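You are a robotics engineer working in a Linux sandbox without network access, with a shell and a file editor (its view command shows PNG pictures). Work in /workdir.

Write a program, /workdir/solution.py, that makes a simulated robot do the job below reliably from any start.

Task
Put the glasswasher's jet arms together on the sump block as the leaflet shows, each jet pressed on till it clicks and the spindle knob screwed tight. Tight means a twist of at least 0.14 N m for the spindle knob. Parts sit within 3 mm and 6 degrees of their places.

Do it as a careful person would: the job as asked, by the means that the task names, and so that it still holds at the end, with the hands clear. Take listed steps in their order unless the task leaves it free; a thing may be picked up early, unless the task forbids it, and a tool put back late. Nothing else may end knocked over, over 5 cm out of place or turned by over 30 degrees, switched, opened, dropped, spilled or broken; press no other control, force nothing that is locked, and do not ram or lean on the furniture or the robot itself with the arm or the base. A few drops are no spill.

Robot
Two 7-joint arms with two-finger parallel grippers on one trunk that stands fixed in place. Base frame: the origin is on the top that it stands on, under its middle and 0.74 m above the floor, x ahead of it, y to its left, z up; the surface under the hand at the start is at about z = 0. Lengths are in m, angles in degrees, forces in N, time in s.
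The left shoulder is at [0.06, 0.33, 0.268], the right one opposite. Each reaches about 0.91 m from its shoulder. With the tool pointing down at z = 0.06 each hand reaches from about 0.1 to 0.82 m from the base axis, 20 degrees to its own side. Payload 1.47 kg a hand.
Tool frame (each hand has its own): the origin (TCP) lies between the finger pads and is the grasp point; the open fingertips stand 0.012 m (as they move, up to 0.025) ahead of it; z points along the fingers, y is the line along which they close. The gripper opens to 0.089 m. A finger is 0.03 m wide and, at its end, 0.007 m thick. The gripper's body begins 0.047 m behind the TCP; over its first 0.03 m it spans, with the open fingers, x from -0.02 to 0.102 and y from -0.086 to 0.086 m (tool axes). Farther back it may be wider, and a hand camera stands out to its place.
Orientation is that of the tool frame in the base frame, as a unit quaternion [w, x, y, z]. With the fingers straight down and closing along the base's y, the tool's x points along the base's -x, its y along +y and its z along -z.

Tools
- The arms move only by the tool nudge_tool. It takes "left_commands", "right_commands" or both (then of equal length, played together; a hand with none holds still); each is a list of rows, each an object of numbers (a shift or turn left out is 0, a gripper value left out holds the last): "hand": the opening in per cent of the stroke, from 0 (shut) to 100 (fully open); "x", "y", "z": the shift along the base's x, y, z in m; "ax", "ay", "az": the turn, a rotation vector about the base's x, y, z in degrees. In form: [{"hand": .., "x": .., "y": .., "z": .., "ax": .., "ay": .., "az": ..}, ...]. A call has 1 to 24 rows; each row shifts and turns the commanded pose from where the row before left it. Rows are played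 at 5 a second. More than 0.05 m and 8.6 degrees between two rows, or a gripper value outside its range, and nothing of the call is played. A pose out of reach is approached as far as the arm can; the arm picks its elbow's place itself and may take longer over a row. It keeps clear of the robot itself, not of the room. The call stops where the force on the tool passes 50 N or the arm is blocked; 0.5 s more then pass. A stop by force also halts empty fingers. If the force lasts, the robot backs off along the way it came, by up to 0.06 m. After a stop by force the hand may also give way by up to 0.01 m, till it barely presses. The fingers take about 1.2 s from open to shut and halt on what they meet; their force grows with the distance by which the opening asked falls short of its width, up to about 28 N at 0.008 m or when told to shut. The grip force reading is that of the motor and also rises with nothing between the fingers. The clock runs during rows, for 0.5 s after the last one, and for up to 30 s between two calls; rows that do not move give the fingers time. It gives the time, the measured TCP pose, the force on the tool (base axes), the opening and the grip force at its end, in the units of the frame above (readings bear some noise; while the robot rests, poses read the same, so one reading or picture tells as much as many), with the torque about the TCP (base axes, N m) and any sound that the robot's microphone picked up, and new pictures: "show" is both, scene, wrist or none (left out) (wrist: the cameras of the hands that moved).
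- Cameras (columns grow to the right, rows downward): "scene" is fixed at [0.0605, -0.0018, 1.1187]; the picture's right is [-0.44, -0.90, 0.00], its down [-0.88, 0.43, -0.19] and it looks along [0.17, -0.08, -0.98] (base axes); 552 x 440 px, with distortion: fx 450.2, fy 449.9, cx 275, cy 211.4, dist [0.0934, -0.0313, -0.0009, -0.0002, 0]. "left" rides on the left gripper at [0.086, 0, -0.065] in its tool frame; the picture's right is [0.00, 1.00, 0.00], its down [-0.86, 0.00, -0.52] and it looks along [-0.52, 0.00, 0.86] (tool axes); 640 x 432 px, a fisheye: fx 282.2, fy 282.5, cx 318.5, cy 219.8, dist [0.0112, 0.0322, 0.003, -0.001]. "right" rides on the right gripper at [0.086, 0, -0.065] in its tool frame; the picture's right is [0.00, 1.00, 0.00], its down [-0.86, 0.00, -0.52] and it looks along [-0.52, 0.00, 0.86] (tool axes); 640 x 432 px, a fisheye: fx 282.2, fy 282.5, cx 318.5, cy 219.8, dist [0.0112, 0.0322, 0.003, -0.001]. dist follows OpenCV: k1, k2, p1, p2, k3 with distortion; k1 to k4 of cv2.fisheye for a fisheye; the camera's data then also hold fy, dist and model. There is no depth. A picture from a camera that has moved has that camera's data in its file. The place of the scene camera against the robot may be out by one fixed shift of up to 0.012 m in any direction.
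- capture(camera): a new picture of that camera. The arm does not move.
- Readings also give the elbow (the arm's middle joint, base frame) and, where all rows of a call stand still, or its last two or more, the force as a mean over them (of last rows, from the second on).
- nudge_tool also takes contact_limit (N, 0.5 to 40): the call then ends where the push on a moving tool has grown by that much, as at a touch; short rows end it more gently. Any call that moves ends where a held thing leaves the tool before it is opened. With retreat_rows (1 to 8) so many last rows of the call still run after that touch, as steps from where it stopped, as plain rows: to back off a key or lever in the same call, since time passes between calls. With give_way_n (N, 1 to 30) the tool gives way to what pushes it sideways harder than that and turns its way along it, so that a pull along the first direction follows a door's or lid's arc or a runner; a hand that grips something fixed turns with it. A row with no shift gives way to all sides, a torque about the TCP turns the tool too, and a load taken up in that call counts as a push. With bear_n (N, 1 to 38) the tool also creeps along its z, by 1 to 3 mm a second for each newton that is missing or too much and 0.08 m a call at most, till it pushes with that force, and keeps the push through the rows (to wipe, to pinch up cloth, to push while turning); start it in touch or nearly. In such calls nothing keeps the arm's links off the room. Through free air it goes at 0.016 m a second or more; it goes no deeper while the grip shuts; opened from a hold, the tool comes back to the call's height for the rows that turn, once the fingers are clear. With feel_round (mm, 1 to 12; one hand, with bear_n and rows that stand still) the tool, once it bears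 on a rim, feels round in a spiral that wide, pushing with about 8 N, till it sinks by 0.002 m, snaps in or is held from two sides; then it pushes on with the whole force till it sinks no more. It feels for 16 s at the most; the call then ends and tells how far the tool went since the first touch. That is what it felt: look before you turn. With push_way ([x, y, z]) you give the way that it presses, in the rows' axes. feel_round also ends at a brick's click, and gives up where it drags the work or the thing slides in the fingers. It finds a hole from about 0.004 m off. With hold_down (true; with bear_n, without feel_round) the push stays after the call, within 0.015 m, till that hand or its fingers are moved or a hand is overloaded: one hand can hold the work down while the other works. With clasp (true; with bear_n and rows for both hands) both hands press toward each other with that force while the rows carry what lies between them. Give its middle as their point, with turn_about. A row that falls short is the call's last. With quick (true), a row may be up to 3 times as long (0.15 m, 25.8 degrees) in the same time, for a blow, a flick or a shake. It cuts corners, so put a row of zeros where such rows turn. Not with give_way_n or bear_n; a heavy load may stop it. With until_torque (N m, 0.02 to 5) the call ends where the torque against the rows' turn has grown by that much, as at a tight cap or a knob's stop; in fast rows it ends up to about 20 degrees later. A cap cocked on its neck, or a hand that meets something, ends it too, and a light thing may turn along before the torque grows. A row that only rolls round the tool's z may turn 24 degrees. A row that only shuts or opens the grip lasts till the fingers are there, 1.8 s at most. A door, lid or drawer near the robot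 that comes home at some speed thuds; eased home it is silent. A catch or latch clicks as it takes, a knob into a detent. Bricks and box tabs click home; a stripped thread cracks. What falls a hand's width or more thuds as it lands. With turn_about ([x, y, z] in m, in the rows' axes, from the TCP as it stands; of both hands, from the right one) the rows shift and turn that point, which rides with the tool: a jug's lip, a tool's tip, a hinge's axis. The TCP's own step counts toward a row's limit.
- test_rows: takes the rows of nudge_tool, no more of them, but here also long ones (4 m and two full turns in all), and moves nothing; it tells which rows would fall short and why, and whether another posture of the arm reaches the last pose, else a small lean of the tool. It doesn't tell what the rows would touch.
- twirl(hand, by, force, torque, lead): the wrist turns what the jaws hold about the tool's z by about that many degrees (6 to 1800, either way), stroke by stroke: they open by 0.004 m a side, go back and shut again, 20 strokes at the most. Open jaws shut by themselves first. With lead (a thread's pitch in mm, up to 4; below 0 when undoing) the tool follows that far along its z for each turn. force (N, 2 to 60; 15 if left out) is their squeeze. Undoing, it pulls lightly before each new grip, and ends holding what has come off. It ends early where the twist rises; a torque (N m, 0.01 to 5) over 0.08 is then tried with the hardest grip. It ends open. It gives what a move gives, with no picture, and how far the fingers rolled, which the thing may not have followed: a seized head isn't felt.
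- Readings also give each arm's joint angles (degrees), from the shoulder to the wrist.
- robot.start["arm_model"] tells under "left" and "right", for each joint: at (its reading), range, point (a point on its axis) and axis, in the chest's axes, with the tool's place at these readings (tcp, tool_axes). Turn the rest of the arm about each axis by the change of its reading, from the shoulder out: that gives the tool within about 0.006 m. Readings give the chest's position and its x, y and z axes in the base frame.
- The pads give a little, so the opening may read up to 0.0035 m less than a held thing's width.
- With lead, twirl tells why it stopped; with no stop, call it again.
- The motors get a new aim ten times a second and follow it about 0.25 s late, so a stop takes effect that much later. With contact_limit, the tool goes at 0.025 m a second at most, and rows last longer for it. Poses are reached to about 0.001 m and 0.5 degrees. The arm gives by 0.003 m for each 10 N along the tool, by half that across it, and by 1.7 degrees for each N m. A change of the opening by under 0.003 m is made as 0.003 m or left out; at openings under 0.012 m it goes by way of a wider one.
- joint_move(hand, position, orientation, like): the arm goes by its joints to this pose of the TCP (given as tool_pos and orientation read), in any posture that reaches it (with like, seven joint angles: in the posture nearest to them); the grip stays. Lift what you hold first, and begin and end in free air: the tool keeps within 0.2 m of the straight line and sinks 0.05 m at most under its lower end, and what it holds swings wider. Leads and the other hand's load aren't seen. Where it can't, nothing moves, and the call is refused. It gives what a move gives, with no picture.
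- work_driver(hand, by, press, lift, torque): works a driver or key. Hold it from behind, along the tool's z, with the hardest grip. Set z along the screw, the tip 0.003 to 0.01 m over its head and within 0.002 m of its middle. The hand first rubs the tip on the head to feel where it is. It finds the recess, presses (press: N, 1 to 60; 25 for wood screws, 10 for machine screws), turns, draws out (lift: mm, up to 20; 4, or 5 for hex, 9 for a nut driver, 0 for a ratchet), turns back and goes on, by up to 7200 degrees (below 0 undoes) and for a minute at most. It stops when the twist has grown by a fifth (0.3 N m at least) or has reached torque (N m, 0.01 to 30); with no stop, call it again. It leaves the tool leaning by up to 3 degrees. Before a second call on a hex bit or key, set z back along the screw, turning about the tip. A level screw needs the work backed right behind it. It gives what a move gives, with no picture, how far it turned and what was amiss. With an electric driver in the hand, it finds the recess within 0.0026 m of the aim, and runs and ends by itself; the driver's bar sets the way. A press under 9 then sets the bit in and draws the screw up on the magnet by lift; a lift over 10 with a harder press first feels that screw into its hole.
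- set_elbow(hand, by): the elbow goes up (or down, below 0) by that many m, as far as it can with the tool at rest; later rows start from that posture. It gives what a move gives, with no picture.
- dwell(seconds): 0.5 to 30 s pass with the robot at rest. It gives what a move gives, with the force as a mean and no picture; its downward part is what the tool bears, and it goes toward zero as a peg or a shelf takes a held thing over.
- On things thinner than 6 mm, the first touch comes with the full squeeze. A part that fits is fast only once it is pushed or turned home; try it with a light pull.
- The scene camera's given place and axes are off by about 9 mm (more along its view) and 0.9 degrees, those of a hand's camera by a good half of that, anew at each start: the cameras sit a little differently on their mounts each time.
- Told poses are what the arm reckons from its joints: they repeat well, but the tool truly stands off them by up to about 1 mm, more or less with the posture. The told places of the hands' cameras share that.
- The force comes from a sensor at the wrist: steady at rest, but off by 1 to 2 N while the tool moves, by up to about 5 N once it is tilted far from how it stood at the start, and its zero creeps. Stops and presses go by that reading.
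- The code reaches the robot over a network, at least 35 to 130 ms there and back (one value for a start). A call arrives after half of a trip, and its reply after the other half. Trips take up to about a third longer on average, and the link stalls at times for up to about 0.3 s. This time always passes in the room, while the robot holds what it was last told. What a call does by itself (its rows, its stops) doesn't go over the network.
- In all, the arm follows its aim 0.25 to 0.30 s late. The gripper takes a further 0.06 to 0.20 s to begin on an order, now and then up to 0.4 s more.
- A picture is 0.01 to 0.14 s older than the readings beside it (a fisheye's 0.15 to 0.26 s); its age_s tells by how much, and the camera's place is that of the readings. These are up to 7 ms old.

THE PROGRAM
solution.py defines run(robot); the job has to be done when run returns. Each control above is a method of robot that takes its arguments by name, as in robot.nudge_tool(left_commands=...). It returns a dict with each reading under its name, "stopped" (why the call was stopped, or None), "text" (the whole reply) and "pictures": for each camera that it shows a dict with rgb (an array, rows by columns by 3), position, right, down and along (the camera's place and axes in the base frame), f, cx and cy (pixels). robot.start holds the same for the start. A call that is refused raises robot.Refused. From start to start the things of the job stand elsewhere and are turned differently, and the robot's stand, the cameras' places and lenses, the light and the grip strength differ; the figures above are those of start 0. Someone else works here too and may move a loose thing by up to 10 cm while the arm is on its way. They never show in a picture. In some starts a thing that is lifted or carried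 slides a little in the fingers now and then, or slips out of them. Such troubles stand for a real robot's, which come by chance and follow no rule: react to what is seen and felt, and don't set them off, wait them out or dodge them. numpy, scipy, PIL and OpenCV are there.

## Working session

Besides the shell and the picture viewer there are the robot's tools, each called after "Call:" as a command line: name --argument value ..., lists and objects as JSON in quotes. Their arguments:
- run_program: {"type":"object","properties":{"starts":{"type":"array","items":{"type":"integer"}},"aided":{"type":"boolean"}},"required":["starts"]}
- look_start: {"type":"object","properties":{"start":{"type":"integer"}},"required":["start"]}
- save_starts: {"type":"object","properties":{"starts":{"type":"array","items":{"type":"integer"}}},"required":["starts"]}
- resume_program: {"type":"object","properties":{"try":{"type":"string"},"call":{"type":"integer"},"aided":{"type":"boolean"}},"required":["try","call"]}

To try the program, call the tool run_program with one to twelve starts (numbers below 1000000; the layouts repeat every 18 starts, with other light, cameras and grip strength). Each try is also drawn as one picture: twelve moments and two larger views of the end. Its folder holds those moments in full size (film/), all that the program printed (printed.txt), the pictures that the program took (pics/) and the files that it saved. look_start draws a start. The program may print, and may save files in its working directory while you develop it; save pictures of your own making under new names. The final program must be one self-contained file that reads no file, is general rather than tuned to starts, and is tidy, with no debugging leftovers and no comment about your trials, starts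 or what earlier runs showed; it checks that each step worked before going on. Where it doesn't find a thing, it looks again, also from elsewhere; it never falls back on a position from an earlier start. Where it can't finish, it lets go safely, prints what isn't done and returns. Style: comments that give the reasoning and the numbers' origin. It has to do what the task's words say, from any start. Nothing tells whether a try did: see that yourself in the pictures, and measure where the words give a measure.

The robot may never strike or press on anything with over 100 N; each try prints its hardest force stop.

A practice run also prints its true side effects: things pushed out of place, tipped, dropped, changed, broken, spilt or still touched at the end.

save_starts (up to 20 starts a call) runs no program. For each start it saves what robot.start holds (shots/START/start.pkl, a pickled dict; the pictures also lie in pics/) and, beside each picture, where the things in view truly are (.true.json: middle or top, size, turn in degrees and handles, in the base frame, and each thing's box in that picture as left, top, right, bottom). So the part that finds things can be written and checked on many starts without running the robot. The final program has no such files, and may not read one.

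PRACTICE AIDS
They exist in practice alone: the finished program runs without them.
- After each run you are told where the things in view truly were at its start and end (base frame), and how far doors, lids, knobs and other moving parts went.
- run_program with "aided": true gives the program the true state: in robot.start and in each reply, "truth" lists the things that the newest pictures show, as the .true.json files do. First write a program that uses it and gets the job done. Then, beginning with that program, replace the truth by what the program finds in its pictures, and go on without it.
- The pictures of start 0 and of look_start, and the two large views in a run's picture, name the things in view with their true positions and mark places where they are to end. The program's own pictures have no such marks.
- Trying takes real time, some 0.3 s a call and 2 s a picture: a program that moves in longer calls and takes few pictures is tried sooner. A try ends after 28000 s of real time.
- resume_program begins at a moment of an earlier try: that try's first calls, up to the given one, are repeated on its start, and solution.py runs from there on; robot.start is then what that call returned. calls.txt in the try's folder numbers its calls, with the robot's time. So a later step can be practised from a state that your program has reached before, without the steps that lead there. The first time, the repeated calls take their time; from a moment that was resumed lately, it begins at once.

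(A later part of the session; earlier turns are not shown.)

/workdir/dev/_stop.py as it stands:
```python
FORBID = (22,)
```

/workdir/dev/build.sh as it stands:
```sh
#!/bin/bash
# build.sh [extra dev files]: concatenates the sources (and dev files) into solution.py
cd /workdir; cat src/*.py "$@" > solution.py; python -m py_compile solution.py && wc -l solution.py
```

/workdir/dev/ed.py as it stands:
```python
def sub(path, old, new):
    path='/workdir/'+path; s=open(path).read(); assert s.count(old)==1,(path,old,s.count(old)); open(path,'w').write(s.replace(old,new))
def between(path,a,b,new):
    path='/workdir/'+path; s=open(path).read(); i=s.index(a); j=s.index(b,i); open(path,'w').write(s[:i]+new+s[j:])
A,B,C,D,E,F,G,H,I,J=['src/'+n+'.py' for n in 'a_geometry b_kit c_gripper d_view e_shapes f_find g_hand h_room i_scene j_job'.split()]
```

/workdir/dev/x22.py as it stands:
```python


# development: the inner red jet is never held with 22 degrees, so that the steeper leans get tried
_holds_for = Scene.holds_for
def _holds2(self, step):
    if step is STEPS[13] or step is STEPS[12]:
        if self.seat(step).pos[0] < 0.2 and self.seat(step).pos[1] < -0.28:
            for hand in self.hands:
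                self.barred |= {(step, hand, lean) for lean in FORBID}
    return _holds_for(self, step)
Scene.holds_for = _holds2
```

```bash
cd /workdir; dev/build.sh; for d in runs/081_*; do echo == $d; grep -n "Trouble\|put together\|Not done" $d/log.txt; awk '/^STEP 13 /{p=1} /^STEP 14 /{p=0} p' $d/log.txt | cut -c1-200 | grep -v "^FIT rival" | head -70; done
```

```text
2426 solution.py
== runs/081_start193
240:Trouble: the wash arm is no longer between the fingers.
293:Trouble: the wash arm is no longer between the fingers.
346:Trouble: the wash arm is no longer between the fingers.
400:Trouble: the wash arm is no longer between the fingers.
1070:Trouble: the spindle knob has slid in the fingers.
1206:The jet arms are put together.
STEP 13 red jet -0.1
  #854 joint r {'position': [0.225, -0.612, 0.29]} -> [224.8, -612.3, 290.6] F[-0.4, 0.4, -0.4] T[0.03, 0.0, -0.02] w0.0 g23 t1014  
  #855 nudge r {'rows': '1  hand=31'} -> [224.9, -612.2, 290.0] F[-0.3, 0.4, 0.0] T[-0.01, 0.01, 0.0] w27.9 g0 t1015  
PICK red jet right [ 0.201 -0.476  0.   ] tilt 0 yaw -260 lean 28
  #857 nudge r {'rows': '6 x-16.6 y+94.3 z-191.4'} -> [208.0, -518.0, 98.7] F[-0.5, 0.4, -0.5] T[0.03, -0.01, -0.02] w27.9 g0 t1017  
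  #858 nudge r {'rows': '1 '} -> [207.9, -518.0, 98.9] F[-0.3, 0.3, -0.4] T[0.05, 0.0, -0.01] w27.9 g0 t1018  
  #859 capture right
FIT rate_by_outline red jet d[ 0.3 -0.3  0. ] r[0. 0. 0.] at [ 200.5 -479.5   -0. ] yaw 0.0 worth 0.90 
FIT rate_by_outline red jet d[ 0.4 -0.7  0. ] r[0. 0. 0.] at [ 202.  -486.6    7.8] yaw -258.0 worth 0.64 
FIT rate_by_outline red jet d[0.  1.1 0. ] r[0. 0. 0.] at [ 199.3 -474.4   12.5] yaw -78.0 worth 0.55 
FIT rate_by_outline red jet d[ 0.2 -1.9  0. ] r[0. 0. 0.] at [ 201.2 -485.9   17.1] yaw 0.0 worth 0.55 
  #861 nudge r {'rows': '2 x-4.7 y+20.2 z-47.9'} -> [203.6, -497.4, 50.9] F[-0.4, 0.3, -0.1] T[0.02, 0.0, -0.02] w27.9 g0 t1020  
  #862 nudge r {'contact_limit': 5, 'rows': '1 x-1.7 y+9.9 z-20.1'} -> [202.0, -487.4, 31.1] F[-0.3, 0.4, -0.1] T[0.0, -0.01, -0.02] w27.9 g0 t1021  
  #863 nudge r {'rows': '1  hand=0'} -> [201.9, -487.4, 31.0] F[-0.3, 0.4, -0.2] T[0.01, 0.01, -0.01] w16.1 g28 t1023  
  #865 nudge r {'rows': '8 x+22.5 y-127.7 z+259.4'} -> [224.0, -615.4, 290.3] F[-0.5, 0.3, -0.3] T[0.03, -0.01, -0.02] w16.1 g27 t1025  
  #866 joint r {'position': [0.232, -0.318, 0.29]} -> [231.6, -317.7, 289.7] F[0.1, 0.5, 0.0] T[-0.01, 0.05, 0.04] w16.1 g28 t1027  
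  #868 nudge r {'rows': '1 '} -> [232.0, -318.1, 289.9] F[0.0, 0.6, -0.2] T[-0.02, 0.05, 0.04] w16.1 g28 t1028  
  #869 capture right
FIT check_load red jet d[-0.1 -0.1  0. ] r[0. 0. 0.] at [ 228.1 -318.1  258.1] yaw -178.8 worth 0.72 
FIT measure_block block d[-0.1  0.2  0. ] r[ 0.   0.  -0.8] at [ 275.4 -317.1    0. ] yaw -90.9 worth 0.73 
FIT measure_arm rinse arm d[0.8 0.2 0. ] r[0.  0.  0.3] at [ 276.3 -317.1  117. ] yaw 1.5 worth 0.69 
  #871 nudge r {'rows': '4 x-64.6 y-2 z-103.5'} -> [167.3, -319.6, 186.1] F[-0.2, 0.5, -0.3] T[-0.01, 0.03, 0.05] w16.1 g28 t1030  
  #872 nudge r {'rows': '1 '} -> [167.5, -319.6, 186.6] F[0.1, 0.5, -0.4] T[0.0, 0.07, 0.05] w16.1 g28 t1031  
  #873 capture right
FIT check_load red jet d[-0.  0.  0.] r[0. 0. 0.] at [ 163.6 -319.6  154.8] yaw -178.8 worth 0.74 
FIT measure_arm rinse arm d[-0.1 -0.4  0. ] r[ 0.  0. -1.] at [ 275.4 -317.7  117. ] yaw 0.4 worth 0.80 
FIT find_nipple rinse arm d[-0.5 -0.7  0. ] r[0. 0. 0.] at [ 276.2 -318.4  117. ] yaw 0.4 worth 0.64 
  #874 nudge r {'rows': '1 x+12.6 y+1.1 z-4 ax-0.1'} -> [180.4, -318.8, 182.6] F[-0.1, 0.5, -0.2] T[-0.01, 0.03, 0.05] w16.1 g28 t1032  
  #875 nudge r {'rows': '1 z-11'} -> [180.4, -318.9, 171.2] F[-0.3, 0.4, 0.0] T[0.0, -0.01, 0.05] w16.1 g28 t1033  
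  #876 nudge r {'rows': '1 '} -> [180.4, -318.9, 171.4] F[-0.1, 0.3, -0.4] T[0.01, 0.04, 0.04] w16.1 g28 t1034  
  #877 nudge r {'contact_limit': 3, 'rows': '15 z-21.5'} -> [179.9, -318.9, 159.8] F[0.1, 0.4, 0.1] T[0.0, 0.05, 0.05] w16.1 g28 t1036 row 11: TOUCH 
  #878 nudge r {'rows': '1 x-1.2 y-0.1 z-3'} -> [179.6, -318.9, 157.2] F[2.8, 0.5, 0.2] T[-0.02, -0.01, 0.06] w16.1 g28 t1037  
  #879 nudge r {'rows': '1 x-0.2 z-3'} -> [179.5, -318.9, 155.5] F[3.7, 0.7, 1.7] T[-0.04, -0.04, 0.06] w16.1 g28 t1038  
  #880 nudge r {'rows': '1 x-0.8 y-0.1 z-3'} -> [179.4, -319.0, 153.6] F[2.1, 0.9, 5.2] T[-0.06, 0.02, 0.07] w16.1 g28 t1039  
  #881 nudge r {'rows': '1 x-0.7 z-3'} -> [179.3, -319.1, 152.5] F[3.1, 0.6, 8.3] T[-0.03, 0.0, 0.06] w16.1 g28 t1040  
  #882 nudge r {'rows': '1 x-1.1 y-0.1 z-3'} -> [179.9, -319.1, 150.8] F[2.2, 0.6, 11.6] T[-0.04, 0.0, 0.06] w16.1 g28 t1041  {'heard': 'snap'}
  #883 nudge r {'rows': '1 x+4 y+0.3 z+8'} -> [180.0, -319.0, 153.4] F[1.3, 0.5, 1.4] T[-0.03, 0.12, 0.05] w16.1 g28 t1042  
  #884 nudge r {'rows': '1  hand=30'} -> [180.1, -319.1, 152.5] F[-0.1, 0.4, -0.4] T[0.0, 0.06, 0.04] w26.4 g0 t1043  
  #885 nudge r {'rows': '2 x+22.7 y+0.4 z+60'} -> [203.4, -318.5, 212.9] F[0.0, 0.5, -0.3] T[0.0, 0.05, 0.04] w26.4 g0 t1044  
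  #887 nudge r {'rows': '3 x+29.1 y+0.5 z+77.3'} -> [232.2, -317.8, 290.7] F[-0.2, 0.5, -0.5] T[-0.02, 0.06, 0.04] w26.4 g0 t1045  
STATE 13 after call 887 time 1045.2
== runs/081_start229
63:Trouble: the overflow pipe has slid in the fingers.
250:Trouble: the blue jet is no longer between the fingers.
359:Trouble: the fingers did not close on the blue jet as they should.
1052:The jet arms are put together.
STEP 13 red jet -0.1
  #762 joint r {'position': [0.225, -0.614, 0.29]} -> [225.1, -613.7, 290.0] F[-0.3, 0.1, 0.4] T[-0.03, 0.01, -0.01] w0.0 g23 t930  
  #763 nudge r {'rows': '1  hand=31'} -> [225.1, -613.7, 290.0] F[-0.3, 0.1, 0.3] T[-0.03, 0.01, -0.01] w28.0 g0 t931  
PICK red jet right [ 0.201 -0.478  0.   ] tilt 0 yaw -260 lean 28
  #765 nudge r {'rows': '6 x-16.6 y+94.3 z-191.4'} -> [208.9, -519.8, 98.1] F[-0.2, 0.2, 0.5] T[-0.06, 0.02, 0.01] w28.0 g0 t933  
  #766 nudge r {'rows': '1 '} -> [208.6, -520.1, 98.6] F[-0.2, 0.1, 0.3] T[-0.02, 0.03, 0.0] w28.0 g0 t934  
  #767 capture right
FIT rate_by_outline red jet d[ 0.3 -0.4  0. ] r[0. 0. 0.] at [ 200.1 -479.     0. ] yaw 0.0 worth 0.86 
FIT rate_by_outline red jet d[0.1 1.5 0. ] r[0. 0. 0.] at [ 200.6 -483.8    7.8] yaw -264.0 worth 0.60 
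FIT rate_by_outline red jet d[0.2 0.8 0. ] r[0. 0. 0.] at [ 199.7 -474.2   12.5] yaw -84.0 worth 0.49 
FIT rate_by_outline red jet d[0.3 0.3 0. ] r[0. 0. 0.] at [ 200.8 -483.2   17.1] yaw 0.0 worth 0.42 
  #769 nudge r {'rows': '2 x-5.5 y+22.5 z-47.9'} -> [202.8, -497.2, 50.6] F[-0.6, 0.4, 0.2] T[-0.05, -0.03, -0.03] w28.0 g0 t936  
  #770 nudge r {'contact_limit': 5, 'rows': '1 x-1.7 y+9.9 z-20.1'} -> [200.9, -487.4, 30.9] F[-0.4, -0.2, 0.4] T[0.02, -0.02, -0.01] w28.0 g0 t937  
  #771 nudge r {'rows': '1  hand=0'} -> [200.8, -487.4, 30.9] F[-0.3, -0.2, 0.5] T[0.01, 0.0, -0.01] w16.0 g28 t939  
  #773 nudge r {'rows': '8 x+22.5 y-127.7 z+259.4'} -> [223.6, -615.4, 290.0] F[-0.5, 0.5, 0.2] T[-0.06, -0.01, -0.03] w16.0 g28 t941  
  #774 joint r {'position': [0.231, -0.319, 0.29]} -> [231.2, -318.9, 290.2] F[-0.2, -0.1, 0.2] T[0.04, 0.03, 0.0] w16.0 g28 t943  
  #776 nudge r {'rows': '1 '} -> [231.3, -319.0, 290.2] F[-0.2, 0.1, 0.1] T[0.01, 0.03, 0.01] w16.0 g28 t944  
  #777 capture right
FIT check_load red jet d[-0.3  0.1  0. ] r[0. 0. 0.] at [ 227.1 -319.   258.5] yaw -178.5 worth 0.71 
FIT measure_block block d[0.2 0.4 0. ] r[0. 0. 0.] at [ 274.7 -317.3    0. ] yaw -89.9 worth 0.62 
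FIT measure_arm rinse arm d[0.8 0.3 0. ] r[0. 0. 0.] at [ 275.4 -317.4  117. ] yaw 1.5 worth 0.59 
  #779 nudge r {'rows': '4 x-64.7 y-1.6 z-103.6'} -> [166.5, -321.0, 186.3] F[-0.5, 0.0, 0.4] T[0.01, -0.03, 0.0] w16.0 g28 t946  
  #780 nudge r {'rows': '1 '} -> [166.7, -320.5, 186.2] F[-0.3, -0.2, 0.3] T[0.05, 0.01, -0.01] w16.0 g28 t947  
  #781 capture right
FIT check_load red jet d[-0.1 -0.   0. ] r[0. 0. 0.] at [ 162.6 -320.6  154.5] yaw -178.6 worth 0.74 
FIT measure_arm rinse arm d[-0.6 -0.1  0. ] r[0.  0.  0.2] at [ 273.9 -317.8  117. ] yaw 1.7 worth 0.71 
FIT find_nipple rinse arm d[-0.4  0.9  0. ] r[0. 0. 0.] at [ 274.8 -316.9  117. ] yaw 1.7 worth 0.68 
  #782 nudge r {'rows': '1 x+12.2 y+0.8 z-4 az-0.1'} -> [178.7, -319.9, 182.8] F[-0.4, -0.1, 0.6] T[0.01, -0.03, 0.01] w16.0 g28 t948  
  #783 nudge r {'rows': '1 z-11'} -> [178.7, -319.9, 171.3] F[-0.4, 0.0, 0.3] T[0.01, -0.01, 0.01] w16.0 g28 t949  
  #784 nudge r {'rows': '1 '} -> [178.7, -319.9, 171.4] F[-0.4, -0.1, 0.4] T[0.03, 0.0, 0.0] w16.0 g28 t950  
  #785 nudge r {'contact_limit': 3, 'rows': '15 z-21.7'} -> [178.9, -320.1, 155.9] F[-0.3, 0.0, 2.1] T[0.0, 0.06, 0.01] w16.0 g27 t953 row 14: TOUCH 
  #786 nudge r {'rows': '1 x-1.2 y-0.1 z-3'} -> [178.4, -320.0, 154.5] F[0.3, -0.1, 4.8] T[0.02, 0.01, 0.0] w16.0 g28 t954  
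  #787 nudge r {'rows': '1 x-1 y-0.1 z-3'} -> [178.5, -319.6, 152.6] F[-0.2, -0.1, 9.5] T[0.01, 0.06, -0.01] w16.0 g28 t955  
  #788 nudge r {'rows': '1 x-0.7 z-3'} -> [178.5, -319.5, 151.7] F[-0.3, 0.5, 11.8] T[-0.03, 0.03, 0.02] w16.0 g27 t956  
  #789 nudge r {'rows': '1 x-1.3 y-0.1 z-3'} -> [178.7, -319.8, 150.4] F[1.4, -0.6, 15.0] T[0.01, 0.02, -0.03] w16.0 g28 t957  {'heard': 'snap'}
  #790 nudge r {'rows': '1 x+4.2 y+0.3 z+8.5'} -> [179.2, -319.8, 152.9] F[-1.3, -0.4, 4.4] T[0.0, 0.09, -0.01] w16.0 g28 t958  
  #791 nudge r {'rows': '1  hand=30'} -> [179.1, -319.8, 153.6] F[-0.3, -0.2, 0.3] T[0.04, 0.01, -0.01] w26.8 g0 t960  
  #792 nudge r {'rows': '2 x+22.9 y+0.3 z+60'} -> [202.1, -319.4, 212.0] F[-0.6, 0.0, 0.4] T[0.02, -0.04, 0.01] w26.8 g0 t961  
  #794 nudge r {'rows': '3 x+29.7 y+0.5 z+77.7'} -> [231.7, -318.6, 290.0] F[-0.2, 0.3, 0.5] T[-0.04, 0.01, 0.03] w26.8 g0 t962  
STATE 13 after call 794 time 962.2
```

```bash
cd /workdir; awk 'NR>=215 && NR<=470' runs/081_start193/log.txt | grep -v "^FIT\|capture\|'rows': '1 '" | awk '/Trouble/{print; skip=1; next} /^SURVEY/{skip=0; print substr($0,1,60) " ... " ; n=split($0,a,";"); for(i=1;i<=n;i++) if(a[i]~/wash/) print "   " a[i]; next} !skip' | cut -c1-230
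```

```text
  #189 nudge l {'rows': '2 x-1.9 y-1.4 z-47.9'} -> [247.0, -166.8, 48.3] F[0.5, -0.2, 0.3] T[0.03, 0.07, 0.0] w26.4 g0 t256  
  #190 nudge l {'contact_limit': 5, 'rows': '1 z-20.1'} -> [246.6, -166.2, 27.5] F[0.4, 0.0, 0.5] T[0.0, 0.07, 0.0] w26.4 g0 t258  
  #191 nudge l {'rows': '1  hand=0'} -> [246.6, -166.2, 27.7] F[0.4, -0.2, 0.7] T[0.01, 0.07, 0.0] w15.5 g28 t259  
  #193 nudge l {'rows': '7 y+0.1 z+262.7'} -> [246.6, -166.3, 290.0] F[0.3, -0.2, -0.3] T[0.03, 0.06, 0.0] w15.5 g28 t261  
SETDOWN red jet 0
  #194 joint l {'position': [0.39, -0.03, 0.29]} -> [389.2, -30.8, 289.6] F[0.1, -0.2, 0.2] T[0.03, 0.02, 0.01] w15.5 g28 t263  
  #196 nudge l {'rows': '6 z-237.3'} -> [389.9, -29.9, 53.3] F[0.2, -0.4, 0.2] T[0.04, 0.04, 0.01] w15.5 g28 t266  
  #197 nudge l {'rows': '1 z-7'} -> [390.1, -30.0, 46.4] F[0.2, -0.5, 0.3] T[0.06, 0.05, 0.01] w15.5 g28 t267  
  #198 nudge l {'contact_limit': 3, 'rows': '10 z-20'} -> [389.9, -30.2, 27.7] F[0.4, -0.2, 0.7] T[0.03, 0.06, 0.01] w15.5 g28 t270 row 10: TOUCH 
  #199 nudge l {'rows': '1  hand=30'} -> [389.9, -30.2, 27.6] F[0.4, -0.2, 0.4] T[0.03, 0.06, 0.01] w26.7 g0 t271  
  #201 nudge l {'rows': '7 x-1.2 y-0.1 z+262.3'} -> [387.8, -29.5, 290.2] F[0.5, -0.2, -0.2] T[0.03, 0.09, 0.01] w26.7 g0 t273  
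LEFT AT [ 0.39 -0.03  0.  ] 0
  #202 joint l {'position': [0.473, 0.182, 0.29]} -> [472.7, 181.9, 290.1] F[0.5, -0.1, 0.0] T[0.02, 0.08, 0.01] w26.7 g0 t276  
  #203 nudge l {'rows': '1  hand=63'} -> [472.8, 181.7, 290.2] F[0.5, -0.2, 0.1] T[0.02, 0.09, 0.01] w56.1 g0 t277  
PICK wash arm left [0.473 0.182 0.   ] tilt 0 yaw 73 lean -0
  #205 nudge l {'rows': '5 x+0.1 z-196.2'} -> [472.1, 182.0, 94.2] F[0.1, -0.4, 0.0] T[0.05, 0.04, 0.0] w56.1 g0 t279  
  #209 nudge l {'rows': '1 x-0.4 y+0.3 z-39.1 az-0.1'} -> [472.9, 182.2, 55.7] F[0.2, -0.2, 0.3] T[0.04, 0.03, 0.0] w56.1 g0 t281  
  #210 nudge l {'contact_limit': 5, 'rows': '1 z-27.9'} -> [471.9, 182.5, 27.1] F[0.5, -0.2, 0.3] T[0.03, 0.09, 0.0] w55.5 g0 t283  
  #211 nudge l {'rows': '1  hand=0'} -> [472.2, 182.3, 27.2] F[0.4, -0.1, 0.7] T[0.06, 0.08, 0.0] w44.0 g28 t285  
  #213 nudge l {'rows': '7 x-0.1 z+263.2'} -> [471.2, 182.6, 280.6] F[0.4, -0.1, 0.0] T[0.02, 0.07, 0.0] w22.3 g1 t287 row 7: the held thing left the tool {'heard': 'thud'}
Trouble: the wash arm is no longer between the fingers.
SURVEY block [ 275 -317] -90; leaflet [ 465 -324] -6; wash a ... 
    wash arm [472 182] 73
STEP 3 wash arm 0
  #251 joint r {'position': [0.174, -0.575, 0.33]} -> [173.9, -573.9, 329.8] F[0.0, 0.1, 0.0] T[0.02, -0.01, 0.02] w88.7 g0 t343  
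  #252 joint l {'position': [0.472, 0.182, 0.29]} -> [472.2, 181.9, 290.5] F[0.3, -0.2, 0.4] T[0.03, 0.05, 0.01] w88.7 g0 t346  
  #253 nudge l {'rows': '1  hand=63'} -> [472.4, 182.2, 290.2] F[0.2, -0.1, 0.4] T[0.02, 0.04, 0.01] w56.1 g0 t348  
PICK wash arm left [0.472 0.182 0.   ] tilt 0 yaw 73 lean -0
  #255 nudge l {'rows': '5 x+0.1 z-196.2'} -> [472.6, 182.2, 94.3] F[0.5, -0.3, 0.4] T[0.04, 0.08, 0.01] w56.1 g0 t349  
  #259 nudge l {'rows': '1 x+0.3 y-0.5 z-39.1 az-0.2'} -> [472.1, 181.4, 54.7] F[0.3, -0.3, 0.4] T[0.02, 0.05, 0.01] w56.1 g0 t352  
  #260 nudge l {'contact_limit': 5, 'rows': '1 z-27.9'} -> [472.2, 181.6, 27.5] F[0.1, -0.3, 0.5] T[0.04, 0.02, 0.0] w56.1 g0 t353  
  #261 nudge l {'rows': '1  hand=0'} -> [472.0, 181.6, 27.4] F[-0.3, -0.3, 1.0] T[0.09, 0.03, 0.01] w44.0 g27 t356  
  #263 nudge l {'rows': '7 x-0.1 z+263.2'} -> [471.7, 182.2, 224.3] F[0.4, -0.4, 0.1] T[0.05, 0.06, -0.01] w8.1 g1 t357 row 6: the held thing left the tool {'heard': 'thud'}
Trouble: the wash arm is no longer between the fingers.
SURVEY block [ 275 -317] -90; leaflet [ 465 -324] -6; wash a ... 
    wash arm [490 176] 49
STEP 3 wash arm 0
  #301 joint r {'position': [0.174, -0.575, 0.33]} -> [174.6, -574.8, 330.2] F[-0.3, 0.3, -0.1] T[-0.03, -0.05, 0.02] w88.7 g0 t416  
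  #302 joint l {'position': [0.489, 0.176, 0.29]} -> [489.1, 176.4, 290.5] F[0.4, -0.2, 0.7] T[0.02, 0.06, 0.0] w88.7 g0 t418  
  #303 nudge l {'rows': '1  hand=63'} -> [489.0, 176.7, 290.5] F[0.4, -0.1, 0.6] T[0.01, 0.06, 0.01] w56.1 g0 t420  
PICK wash arm left [0.49  0.176 0.   ] tilt 0 yaw -131 lean -0
  #305 nudge l {'rows': '5 x+0.2 y-0.1 z-196.2'} -> [489.9, 176.5, 93.7] F[0.9, -0.5, 0.4] T[0.06, 0.13, 0.01] w56.1 g0 t422  
  #309 nudge l {'rows': '1 x+1 y+1.6 z-39.1 az-0.1'} -> [490.6, 178.1, 55.6] F[1.0, 0.1, 0.3] T[-0.01, 0.15, 0.01] w56.1 g0 t424  
  #310 nudge l {'contact_limit': 5, 'rows': '1 z-27.9'} -> [490.4, 177.7, 27.1] F[0.5, -0.2, 0.5] T[0.02, 0.09, 0.01] w56.1 g0 t426  
  #311 nudge l {'rows': '1  hand=0'} -> [490.2, 177.8, 26.7] F[0.7, -0.1, 0.5] T[-0.02, 0.1, 0.01] w44.0 g27 t428  
  #313 nudge l {'rows': '7 x-0.2 y+0.1 z+263.2'} -> [490.4, 177.9, 215.6] F[0.6, -0.2, 0.4] T[0.03, 0.11, 0.0] w0.0 g6 t430 row 6: the held thing left the tool 
Trouble: the wash arm is no longer between the fingers.
SURVEY block [ 275 -317] -90; leaflet [ 465 -324] -6; wash a ... 
    wash arm [495 172] 52
STEP 3 wash arm 0
  #351 joint r {'position': [0.174, -0.575, 0.33]} -> [173.5, -575.0, 329.8] F[0.0, 0.2, -0.1] T[0.0, -0.01, 0.02] w88.7 g0 t490  
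  #352 joint l {'position': [0.495, 0.172, 0.29]} -> [495.7, 171.1, 290.4] F[0.7, -0.2, 0.5] T[0.02, 0.1, 0.0] w88.3 g0 t492  
  #353 nudge l {'rows': '1  hand=63'} -> [495.5, 171.4, 289.9] F[0.8, -0.3, 0.6] T[0.05, 0.11, 0.0] w55.5 g0 t494  
PICK wash arm left [0.495 0.172 0.   ] tilt 0 yaw -128 lean -0
  #355 nudge l {'rows': '5 z-196.2'} -> [495.7, 171.6, 93.8] F[0.3, -0.4, 0.8] T[0.06, 0.04, 0.01] w55.5 g0 t495  
  #359 nudge l {'rows': '1 x+0.6 y+1.5 z-39.1 az-0.1'} -> [495.7, 173.8, 54.8] F[0.4, -0.3, 0.5] T[0.04, 0.06, 0.0] w55.5 g0 t498  
  #360 nudge l {'contact_limit': 5, 'rows': '1 z-27.9'} -> [495.8, 173.3, 27.3] F[0.5, -0.4, 0.6] T[0.04, 0.07, 0.01] w55.5 g0 t499  
  #361 nudge l {'rows': '1  hand=0'} -> [495.7, 173.6, 27.0] F[0.3, -0.3, 1.2] T[0.08, 0.08, 0.01] w44.0 g27 t501  
  #363 nudge l {'rows': '7 z+263.2'} -> [495.6, 173.4, 291.5] F[0.6, -0.5, 0.5] T[0.07, 0.08, 0.01] w41.2 g2 t504  
  #364 joint l {'position': [0.275, -0.318, 0.25]} -> [495.4, 173.7, 290.5] F[0.3, -0.5, 0.7] T[0.06, 0.05, 0.0] w5.9 g2 t504 stopped: the held thing left the tool {'heard': 'thud'}
Trouble: the wash arm is no longer between the fingers.
SURVEY block [ 275 -317] -90; leaflet [ 465 -324] -6; wash a ... 
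    wash arm [495 171] 52
STEP 3 wash arm 0
  #402 joint r {'position': [0.174, -0.575, 0.33]} -> [173.7, -574.5, 330.1] F[-0.2, 0.2, 0.1] T[0.0, -0.03, 0.01] w88.7 g0 t562  
  #403 joint l {'position': [0.495, 0.171, 0.29]} -> [495.1, 170.2, 290.5] F[0.5, -0.7, 0.5] T[0.09, 0.07, 0.01] w88.7 g0 t565  
  #404 nudge l {'rows': '1  hand=63'} -> [495.0, 170.5, 290.5] F[0.6, -0.8, 0.5] T[0.11, 0.09, 0.01] w56.1 g0 t566  
PICK wash arm left [0.495 0.171 0.   ] tilt 0 yaw -128 lean -0
  #406 nudge l {'rows': '5 z-196.2'} -> [494.9, 171.4, 93.6] F[0.5, -0.9, 0.5] T[0.12, 0.07, 0.0] w56.1 g0 t568  
  #410 nudge l {'rows': '1 x+0.4 y+1.3 z-39.1 az-0.1'} -> [495.3, 172.8, 54.4] F[0.1, -0.7, 0.7] T[0.09, 0.02, 0.01] w56.1 g0 t570  
  #411 nudge l {'contact_limit': 5, 'rows': '1 z-27.9'} -> [496.0, 172.8, 26.8] F[0.7, -0.8, 0.6] T[0.11, 0.1, 0.01] w56.1 g0 t572  
  #412 nudge l {'rows': '1  hand=0'} -> [495.8, 172.7, 26.8] F[1.0, -0.8, 0.6] T[0.09, 0.09, 0.01] w44.0 g28 t574  
  #414 nudge l {'rows': '7 z+263.2'} -> [494.6, 172.2, 289.8] F[0.7, -1.0, -1.7] T[0.14, 0.09, 0.0] w44.0 g28 t576  
  #415 joint l {'position': [0.275, -0.318, 0.25]} -> [274.5, -318.3, 249.1] F[0.9, -1.3, -1.5] T[0.19, 0.13, 0.01] w44.0 g27 t579  
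  #418 nudge l {'rows': '2 x+35.2 y+19.6 z-47.2 az-0.1'} -> [309.5, -298.7, 203.5] F[0.6, -1.0, -1.2] T[0.13, 0.1, 0.0] w44.0 g28 t580  
  #421 nudge l {'rows': '2 x-35.1 y-20.2 z-15 ax+0.3'} -> [274.9, -318.3, 188.2] F[0.7, -0.9, -1.4] T[0.12, 0.12, 0.0] w44.0 g28 t582  
  #422 nudge l {'contact_limit': 4, 'rows': '2 z-74.4'} -> [275.1, -318.5, 113.3] F[0.5, -0.9, -1.4] T[0.13, 0.07, 0.0] w44.0 g28 t586  
  #423 nudge l {'rows': '1  hand=62'} -> [275.1, -318.4, 113.3] F[0.5, -0.9, 0.5] T[0.13, 0.07, 0.01] w54.2 g0 t588  
  #424 nudge l {'rows': '2 x-0.1 y-0.3 z+60'} -> [274.8, -318.3, 173.8] F[0.5, -1.2, 0.8] T[0.16, 0.07, 0.0] w54.2 g0 t589  
  #428 nudge l {'rows': '2 y-0.1 z+46.6'} -> [275.0, -318.0, 220.3] F[0.6, -0.8, 0.7] T[0.1, 0.08, 0.0] w54.2 g0 t591  
STATE 3 after call 428 time 591.0
STEP 4 blue jet 0.048
  #429 joint l {'position': [0.488, 0.071, 0.363]} -> [487.3, 72.6, 363.0] F[0.5, -0.7, 0.4] T[0.11, 0.06, 0.01] w54.2 g0 t594  
```

```bash
cd /workdir; awk 'NR>=343 && NR<=420' runs/081_start229/log.txt | grep "PICK\|Trouble\|SURVEY\|contact_limit\|hand=0\|rate_by_outline.*yaw 0.0" | cut -c1-420 | head -14; grep -n "^SURVEY" runs/081_start229/log.txt | cut -c1-520 | sed -n 3,4p; grep -n "ATTEMPTS" src/*.py
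```

```text
PICK blue jet right [ 0.397 -0.326 -0.   ] tilt 0 yaw -180 lean -0
FIT rate_by_outline blue jet d[ 0.5 -0.   0. ] r[0. 0. 0.] at [ 396.9 -326.6    0. ] yaw 0.0 worth 0.90 
FIT rate_by_outline blue jet d[0.2 0.1 0. ] r[0. 0. 0.] at [ 391.3 -326.6    8.8] yaw 0.0 worth 0.46 
FIT rate_by_outline blue jet d[ 0.2 -0.1  0. ] r[0. 0. 0.] at [ 399.5 -326.9   17.1] yaw 0.0 worth 0.84 
  #318 nudge r {'contact_limit': 5, 'rows': '1 z-20.1'} -> [396.8, -327.4, 28.2] F[-0.1, -0.1, 0.4] T[0.01, 0.02, 0.0] w30.0 g0 t459  
  #319 nudge r {'rows': '1  hand=0'} -> [396.5, -327.3, 28.0] F[-0.4, 0.0, 0.4] T[0.0, -0.02, 0.01] w0.0 g22 t460  
Trouble: the fingers did not close on the blue jet as they should.
SURVEY block [ 274 -317] -90; leaflet [ 465 -324] -6; rinse arm [243  81] 82; spindle knob [153 122]; blue jet [326  44]; blue jet [382 166]; blue jet [361 142]; blue jet [ 421 -249]; blue jet [ 347 -132]; spacer [ 306 -625]; blue jet [304 -38]; slip ring [ 178 -120]; red jet [391 -30]; red jet [ 201 -478] MISSING []
PICK blue jet right [ 0.326  0.044 -0.   ] tilt 0 yaw -130 lean -0
FIT rate_by_outline blue jet d[0.2 0.3 0. ] r[0. 0. 0.] at [325.5  42.2   0. ] yaw 0.0 worth 0.87 
FIT rate_by_outline blue jet d[0.  0.1 0. ] r[0. 0. 0.] at [327.3  44.2  17.1] yaw 0.0 worth 0.94 
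  #369 nudge r {'contact_limit': 5, 'rows': '1 z-20.1'} -> [325.5, 41.7, 27.3] F[-0.7, -0.1, 0.3] T[0.02, -0.05, 0.01] w29.6 g0 t530  
  #370 nudge r {'rows': '1  hand=0'} -> [325.5, 41.6, 27.3] F[-0.5, 0.0, 0.5] T[0.0, -0.04, 0.01] w18.0 g28 t531  
289:SURVEY block [ 274 -318] -90; leaflet [ 465 -324] -6; wash arm [472 183] 73; rinse arm [243  81] 82; spindle knob [152 121]; blue jet [ 397 -326]; blue jet [361 142]; blue jet [382 166]; blue jet [326  44]; blue jet [304 -37]; blue jet [ 347 -132]; spacer [ 306 -624]; slip ring [ 177 -122]; red jet [ 201 -478]; red jet [ 248 -168] MISSING []
400:SURVEY block [ 274 -317] -90; leaflet [ 465 -324] -6; rinse arm [243  81] 82; spindle knob [153 122]; blue jet [326  44]; blue jet [382 166]; blue jet [361 142]; blue jet [ 421 -249]; blue jet [ 347 -132]; spacer [ 306 -625]; blue jet [304 -38]; slip ring [ 178 -120]; red jet [391 -30]; red jet [ 201 -478] MISSING []
src/j_job.py:12:ATTEMPTS = 6
src/j_job.py:516:        for attempt in range(ATTEMPTS):
```

```bash
cd /workdir; python3 - <<'EOF'
exec(open('/workdir/dev/ed.py').read())
sub(J, '''ATTEMPTS = 6
''', '''# A part may slip or be moved several times running, and another attempt costs only a minute.
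ATTEMPTS = 10
''')
EOF
echo "FORBID = (22, 28)" > dev/_stop.py; dev/build.sh dev/_stop.py dev/x22.py dev/wrap.py dev/wrap2.py
```

```text
2569 solution.py
```

Call:
run_program --starts '[157]' --aided true

```text
start 157: the program ran to its end; ended at 1858 s after 1404 calls; force stops 0; side effects: none; picture: runs/082_start157/film.png
truly, at the start (base frame, m): filter middle [0.376, -0.566, 0.025], turned -16.0 degrees; overflow pipe middle [0.381, -0.645, 0.026], turned -24.0 degrees; slip ring middle [0.179, -0.122, 0.005], turned -157.0 degrees; slip ring middle [0.245, -0.091, 0.005], turned 36.0 degrees; wash arm middle [0.473, 0.183, 0.014], turned 73.0 degrees; spacer middle [0.307, -0.623, 0.011], turned -100.0 degrees; rinse arm middle [0.243, 0.081, 0.011], turned 82.0 degrees; blue jet middle [0.304, -0.038, 0.009], turned 171.0 degrees; blue jet middle [0.346, -0.134, 0.009], turned 53.0 degrees; blue jet middle [0.397, -0.327, 0.009], turned -149.0 degrees; blue jet middle [0.154, -0.296, 0.009], turned 111.0 degrees; blue jet middle [0.368, 0.137, 0.009], turned 161.0 degrees; blue jet middle [0.326, 0.042, 0.009], turned 134.0 degrees; red jet middle [0.247, -0.166, 0.009], turned 141.0 degrees; red jet middle [0.2, -0.479, 0.009], turned -100.0 degrees; spindle knob middle [0.103, -0.455, 0.008], turned -95.0 degrees
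truly, at the end (base frame, m): filter middle [0.274, -0.385, 0.033], turned 84.0 degrees; overflow pipe middle [0.275, -0.25, 0.034], turned -44.0 degrees; slip ring middle [0.179, -0.122, 0.005], turned -157.0 degrees; wash arm middle [0.275, -0.318, 0.089], turned 82.0 degrees; spacer middle [0.275, -0.317, 0.106], turned -50.0 degrees; rinse arm middle [0.275, -0.318, 0.128], turned 0.0 degrees; blue jet middle [0.263, -0.401, 0.104], turned 20.0 degrees; blue jet middle [0.286, -0.235, 0.104], turned 106.0 degrees; blue jet middle [0.281, -0.27, 0.104], turned -68.0 degrees; blue jet middle [0.291, -0.199, 0.104], turned -115.0 degrees; blue jet middle [0.259, -0.437, 0.104], turned 3.0 degrees; blue jet middle [0.268, -0.365, 0.104], turned -12.0 degrees; red jet middle [0.678, -0.213, 0.009], turned -123.0 degrees; red jet middle [0.375, -0.317, 0.14], turned 117.0 degrees; spindle knob middle [0.149, 0.15, 0.008], turned 12.0 degrees; sump block middle [0.275, -0.318, 0.078], turned -90.0 degrees
```

```bash
cd /workdir; dev/build.sh; d=runs/082_start157; grep -n "Trouble\|put together\|Not done\|RISE" $d/log.txt; awk '/^STEP 13 /{p=1} /^STEP 14 /{p=0} p' $d/log.txt | grep "PICK\|snap\|TAMP\|TIP\|fall short" | cut -c1-200; echo; grep -h "fall short" runs/08[12]_*/log.txt | cut -c1-170 | head -12; cp solution.py dev/final_v7.py; diff dev/final_v6.py dev/final_v7.py; awk 'length>110' solution.py | wc -l
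```

```text
2427 solution.py
203:Trouble: the red jet is no longer between the fingers.
717:Trouble: the red jet is no longer between the fingers.
901:Trouble: no red jet is to be seen.
975:Trouble: no red jet is to be seen.
1050:Trouble: no red jet is to be seen.
1125:Trouble: no red jet is to be seen.
1200:Trouble: no red jet is to be seen.
1275:Trouble: no red jet is to be seen.
1349:Trouble: no red jet is to be seen.
1424:Trouble: no red jet is to be seen.
1499:Trouble: no red jet is to be seen.
1574:Trouble: no red jet is to be seen.
1577:Not done: fit the red jet, fit the slip ring, fit the spindle knob, square the wash arm, square the rinse arm.

  #146 test_rows left {'rows': '7 x-80 y-67.1 z-258.4'}: left hand would fall short: row 4, 5, 6, 7 (row 4: the arm would meet the other arm; short by 0.04 m and 0.0 degr
  #153 test_rows left {'rows': '2 x-18.4 y-29.4 z-68'}: left hand would fall short: row 2 (row 2: the arm would meet the robot's body; short by 0.02 m and 0.0 degrees; an
1343a1344,1348
> def hand_boxes(hand):
>     """A gripper as it is now, with what it holds."""
>     return np.vstack([gripper_boxes(hand.width)] + ([load_box(hand.load)] if hand.load else []))
> 
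> 
1435a1441,1457
> def ways_up(hand, obstacles):
>     """Poses that draw a hand back to travel height along its own axis, at need after a step aside."""
>     pos, rot = hand.aim
>     posture = posture_over(hand.arm, pos, rot)
>     if posture is not None:
>         yield [(hand.arm.forward(posture)[0], rot)]
>     back = (TRAVEL_HEIGHTS[-1] - pos[2]) * way_out(rot)
>     yield [(pos + back, rot)]
>     # The thick balls are the robot's own arms, and how near it may come to those it knows best.
>     things, boxes = obstacles[obstacles[:, 3] < 0.05], hand_boxes(hand)
>     for step, yaw in product((0.02, 0.04), range(0, 360, 45)):
>         aside = pos + step * heading(yaw)
>         path = np.vstack([np.linspace(pos, aside, 9), np.linspace(aside, aside + back, 9)])
>         if all(clearance(things, at, rot, boxes) > 0.001 for at in path):
>             yield [(aside, rot), (aside + back, rot)]
> 
> 
1663c1685,1687
<         """All that is in a hand's way, but for that loose part and the part of that step."""
---
>         """All that is known to be in a hand's way, but for that loose part and the part of that step."""
>         if self.fixed is None:
>             return balls([])
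1788,1789c1812,1815
<         for hands, leans in product(([hand for hand in self.hands if hand not in refused], self.hands),
<                                     (FITTING_LEANS, LEANS[:7])):
---
>         willing = [hand for hand in self.hands if hand not in refused]
>         # The steepest leans come last; it takes a seat within 12 cm of an arm's base to need them.
>         for hands, leans in (*product((willing, self.hands), (FITTING_LEANS, LEANS[:7])),
>                              (self.hands, LEANS[:9])):
1866c1892,1893
< ATTEMPTS = 6
---
> # A part may slip or be moved several times running, and another attempt costs only a minute.
> ATTEMPTS = 10
1879,1880c1906
<         arm, obstacles = hand.arm, obstacles[obstacles[:, 2] > 0.1]
<         boxes = np.vstack([gripper_boxes(hand.width)] + ([load_box(hand.load)] if hand.load else []))
---
>         arm, boxes, obstacles = hand.arm, hand_boxes(hand), obstacles[obstacles[:, 2] > 0.1]
1906a1933,1935
>         # Begun any lower, a swing would sweep the hand through the work.
>         if not self.rise(hand):
>             return False
1939,1943c1968,1974
<         """Draws a hand back along its own axis to travel height."""
<         posture = posture_over(hand.arm, *hand.aim)
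<         if hand.pos[2] < TRAVEL_HEIGHTS[-1] - 0.005:
<             top = hand.arm.forward(posture)[0] if posture is not None else vec(hand.pos[:2], 0.25)
<             hand.try_move(top)
---
>         """Draws a hand back to travel height by a way that the robot accepts; tells whether it is there."""
>         if hand.pos[2] > TRAVEL_HEIGHTS[-1] - 0.005:
>             return True
>         for poses in ways_up(hand, self.scene.obstacles(hand)):
>             if hand.reaches(*poses):
>                 return all(hand.try_move(*pose) for pose in poses)
>         return False
2280c2311,2312
<                 return self.rise(hand)
---
>                 self.rise(hand)
>                 return
0
```

```bash
cd /workdir; cmp solution.py dev/final_v7.py && echo "plain v7 in place"; d=runs/082_start157; for n in 203 717; do awk -v n=$n 'NR>=n-16 && NR<=n' $d/log.txt | grep -v "^FIT\|capture\|'rows': '1 '" | cut -c1-230; echo; done; grep "^SURVEY" $d/log.txt | cut -c1-600 | sed -n 2,3p
```

```text
plain v7 in place
  #165 nudge l {'rows': '1  hand=31'} -> [248.0, -162.7, 290.1] F[0.3, -0.1, 0.1] T[0.02, 0.05, 0.0] w28.7 g0 t228  
PICK red jet left [ 0.248 -0.162  0.   ] tilt 0 yaw -250 lean -0
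  #167 nudge l {'rows': '5 y-0.1 z-194.7'} -> [248.2, -162.6, 95.6] F[0.1, 0.1, -0.3] T[-0.01, 0.01, 0.01] w28.7 g0 t230  
  #171 nudge l {'rows': '2 x-1.5 y-2.8 z-47.9'} -> [246.5, -165.1, 47.6] F[0.2, -0.2, -0.2] T[0.03, 0.03, 0.01] w28.7 g0 t232  
  #172 nudge l {'contact_limit': 5, 'rows': '1 z-20.1'} -> [246.6, -164.9, 27.4] F[0.0, -0.2, 0.2] T[0.03, 0.0, 0.0] w28.7 g0 t233  
  #173 nudge l {'rows': '1  hand=0'} -> [246.4, -165.1, 27.5] F[0.0, -0.2, 0.4] T[0.03, 0.01, 0.01] w15.7 g28 t235  
  #175 nudge l {'rows': '7 y+0.1 z+262.7'} -> [245.9, -165.2, 290.1] F[0.2, 0.3, -0.1] T[-0.05, 0.03, 0.0] w15.7 g28 t237  
SETDOWN red jet 0
  #176 joint l {'position': [0.42, -0.03, 0.29]} -> [420.2, -29.1, 290.0] F[0.4, 0.3, 0.4] T[-0.02, 0.06, 0.01] w15.0 g0 t238  
  #178 nudge l {'rows': '6 z-237.5'} -> [419.2, -29.8, 279.3] F[-0.5, -0.2, -0.5] T[0.03, -0.06, 0.01] w0.0 g22 t239 row 1: the held thing left the tool 
Trouble: the red jet is no longer between the fingers.

STEP 12 red jet 0.1
  #602 joint r {'position': [0.193, -0.513, 0.29]} -> [192.8, -513.9, 290.2] F[0.3, -0.3, -0.3] T[0.06, 0.05, 0.01] w42.3 g0 t726  
  #603 nudge r {'rows': '1  hand=31'} -> [193.6, -513.5, 290.0] F[0.1, -0.4, -0.2] T[0.07, 0.03, 0.0] w27.3 g0 t728  
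PICK red jet right [ 0.2   -0.477  0.   ] tilt 0 yaw 80 lean 8
  #605 nudge r {'rows': '5 x+4.7 y+26.7 z-192.7'} -> [197.4, -486.3, 97.7] F[-0.1, -0.5, 0.0] T[0.09, 0.0, 0.0] w27.3 g0 t729  
  #609 nudge r {'rows': '2 x+1.5 y+4.5 z-47.9'} -> [199.1, -482.2, 49.6] F[-0.4, -0.1, 0.2] T[0.03, -0.06, 0.0] w27.3 g0 t732  
  #610 nudge r {'contact_limit': 5, 'rows': '1 x+0.5 y+2.8 z-20.1'} -> [199.3, -479.1, 29.3] F[-0.2, -0.2, 0.1] T[0.03, -0.02, 0.0] w27.3 g0 t733  
  #611 nudge r {'rows': '1  hand=0'} -> [199.5, -479.9, 29.3] F[0.0, -0.6, 0.1] T[0.08, 0.0, 0.0] w16.1 g28 t734  
  #613 nudge r {'rows': '7 x-6.4 y-36.1 z+260.7'} -> [193.1, -515.8, 289.8] F[0.3, -0.8, 0.0] T[0.12, 0.04, 0.01] w16.1 g28 t737  
  #614 joint r {'position': [0.418, -0.318, 0.29]} -> [274.4, -487.9, 299.2] F[5.0, 6.1, -2.5] T[-0.5, 0.47, 0.14] w0.0 g21 t738 stopped: the held thing left the tool {'heard': 'thud'}
Trouble: the red jet is no longer between the fingers.

SURVEY block [ 275 -317] -90; leaflet [ 465 -324] -6; wash arm [472 185] 73; rinse arm [244  82] 82; spindle knob [151 152]; blue jet [368 139]; blue jet [420 360]; blue jet [326  44]; blue jet [ 398 -326]; blue jet [305 -36]; spacer [ 305 -623]; blue jet [ 347 -131]; slip ring [ 179 -121]; red jet [ 200 -477] MISSING ['red jet']
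SURVEY block [ 275 -318] -90; leaflet [ 465 -324] -6; spindle knob [152 151]; red jet [ 389 -331]; slip ring [ 179 -122] MISSING ['red jet']
```

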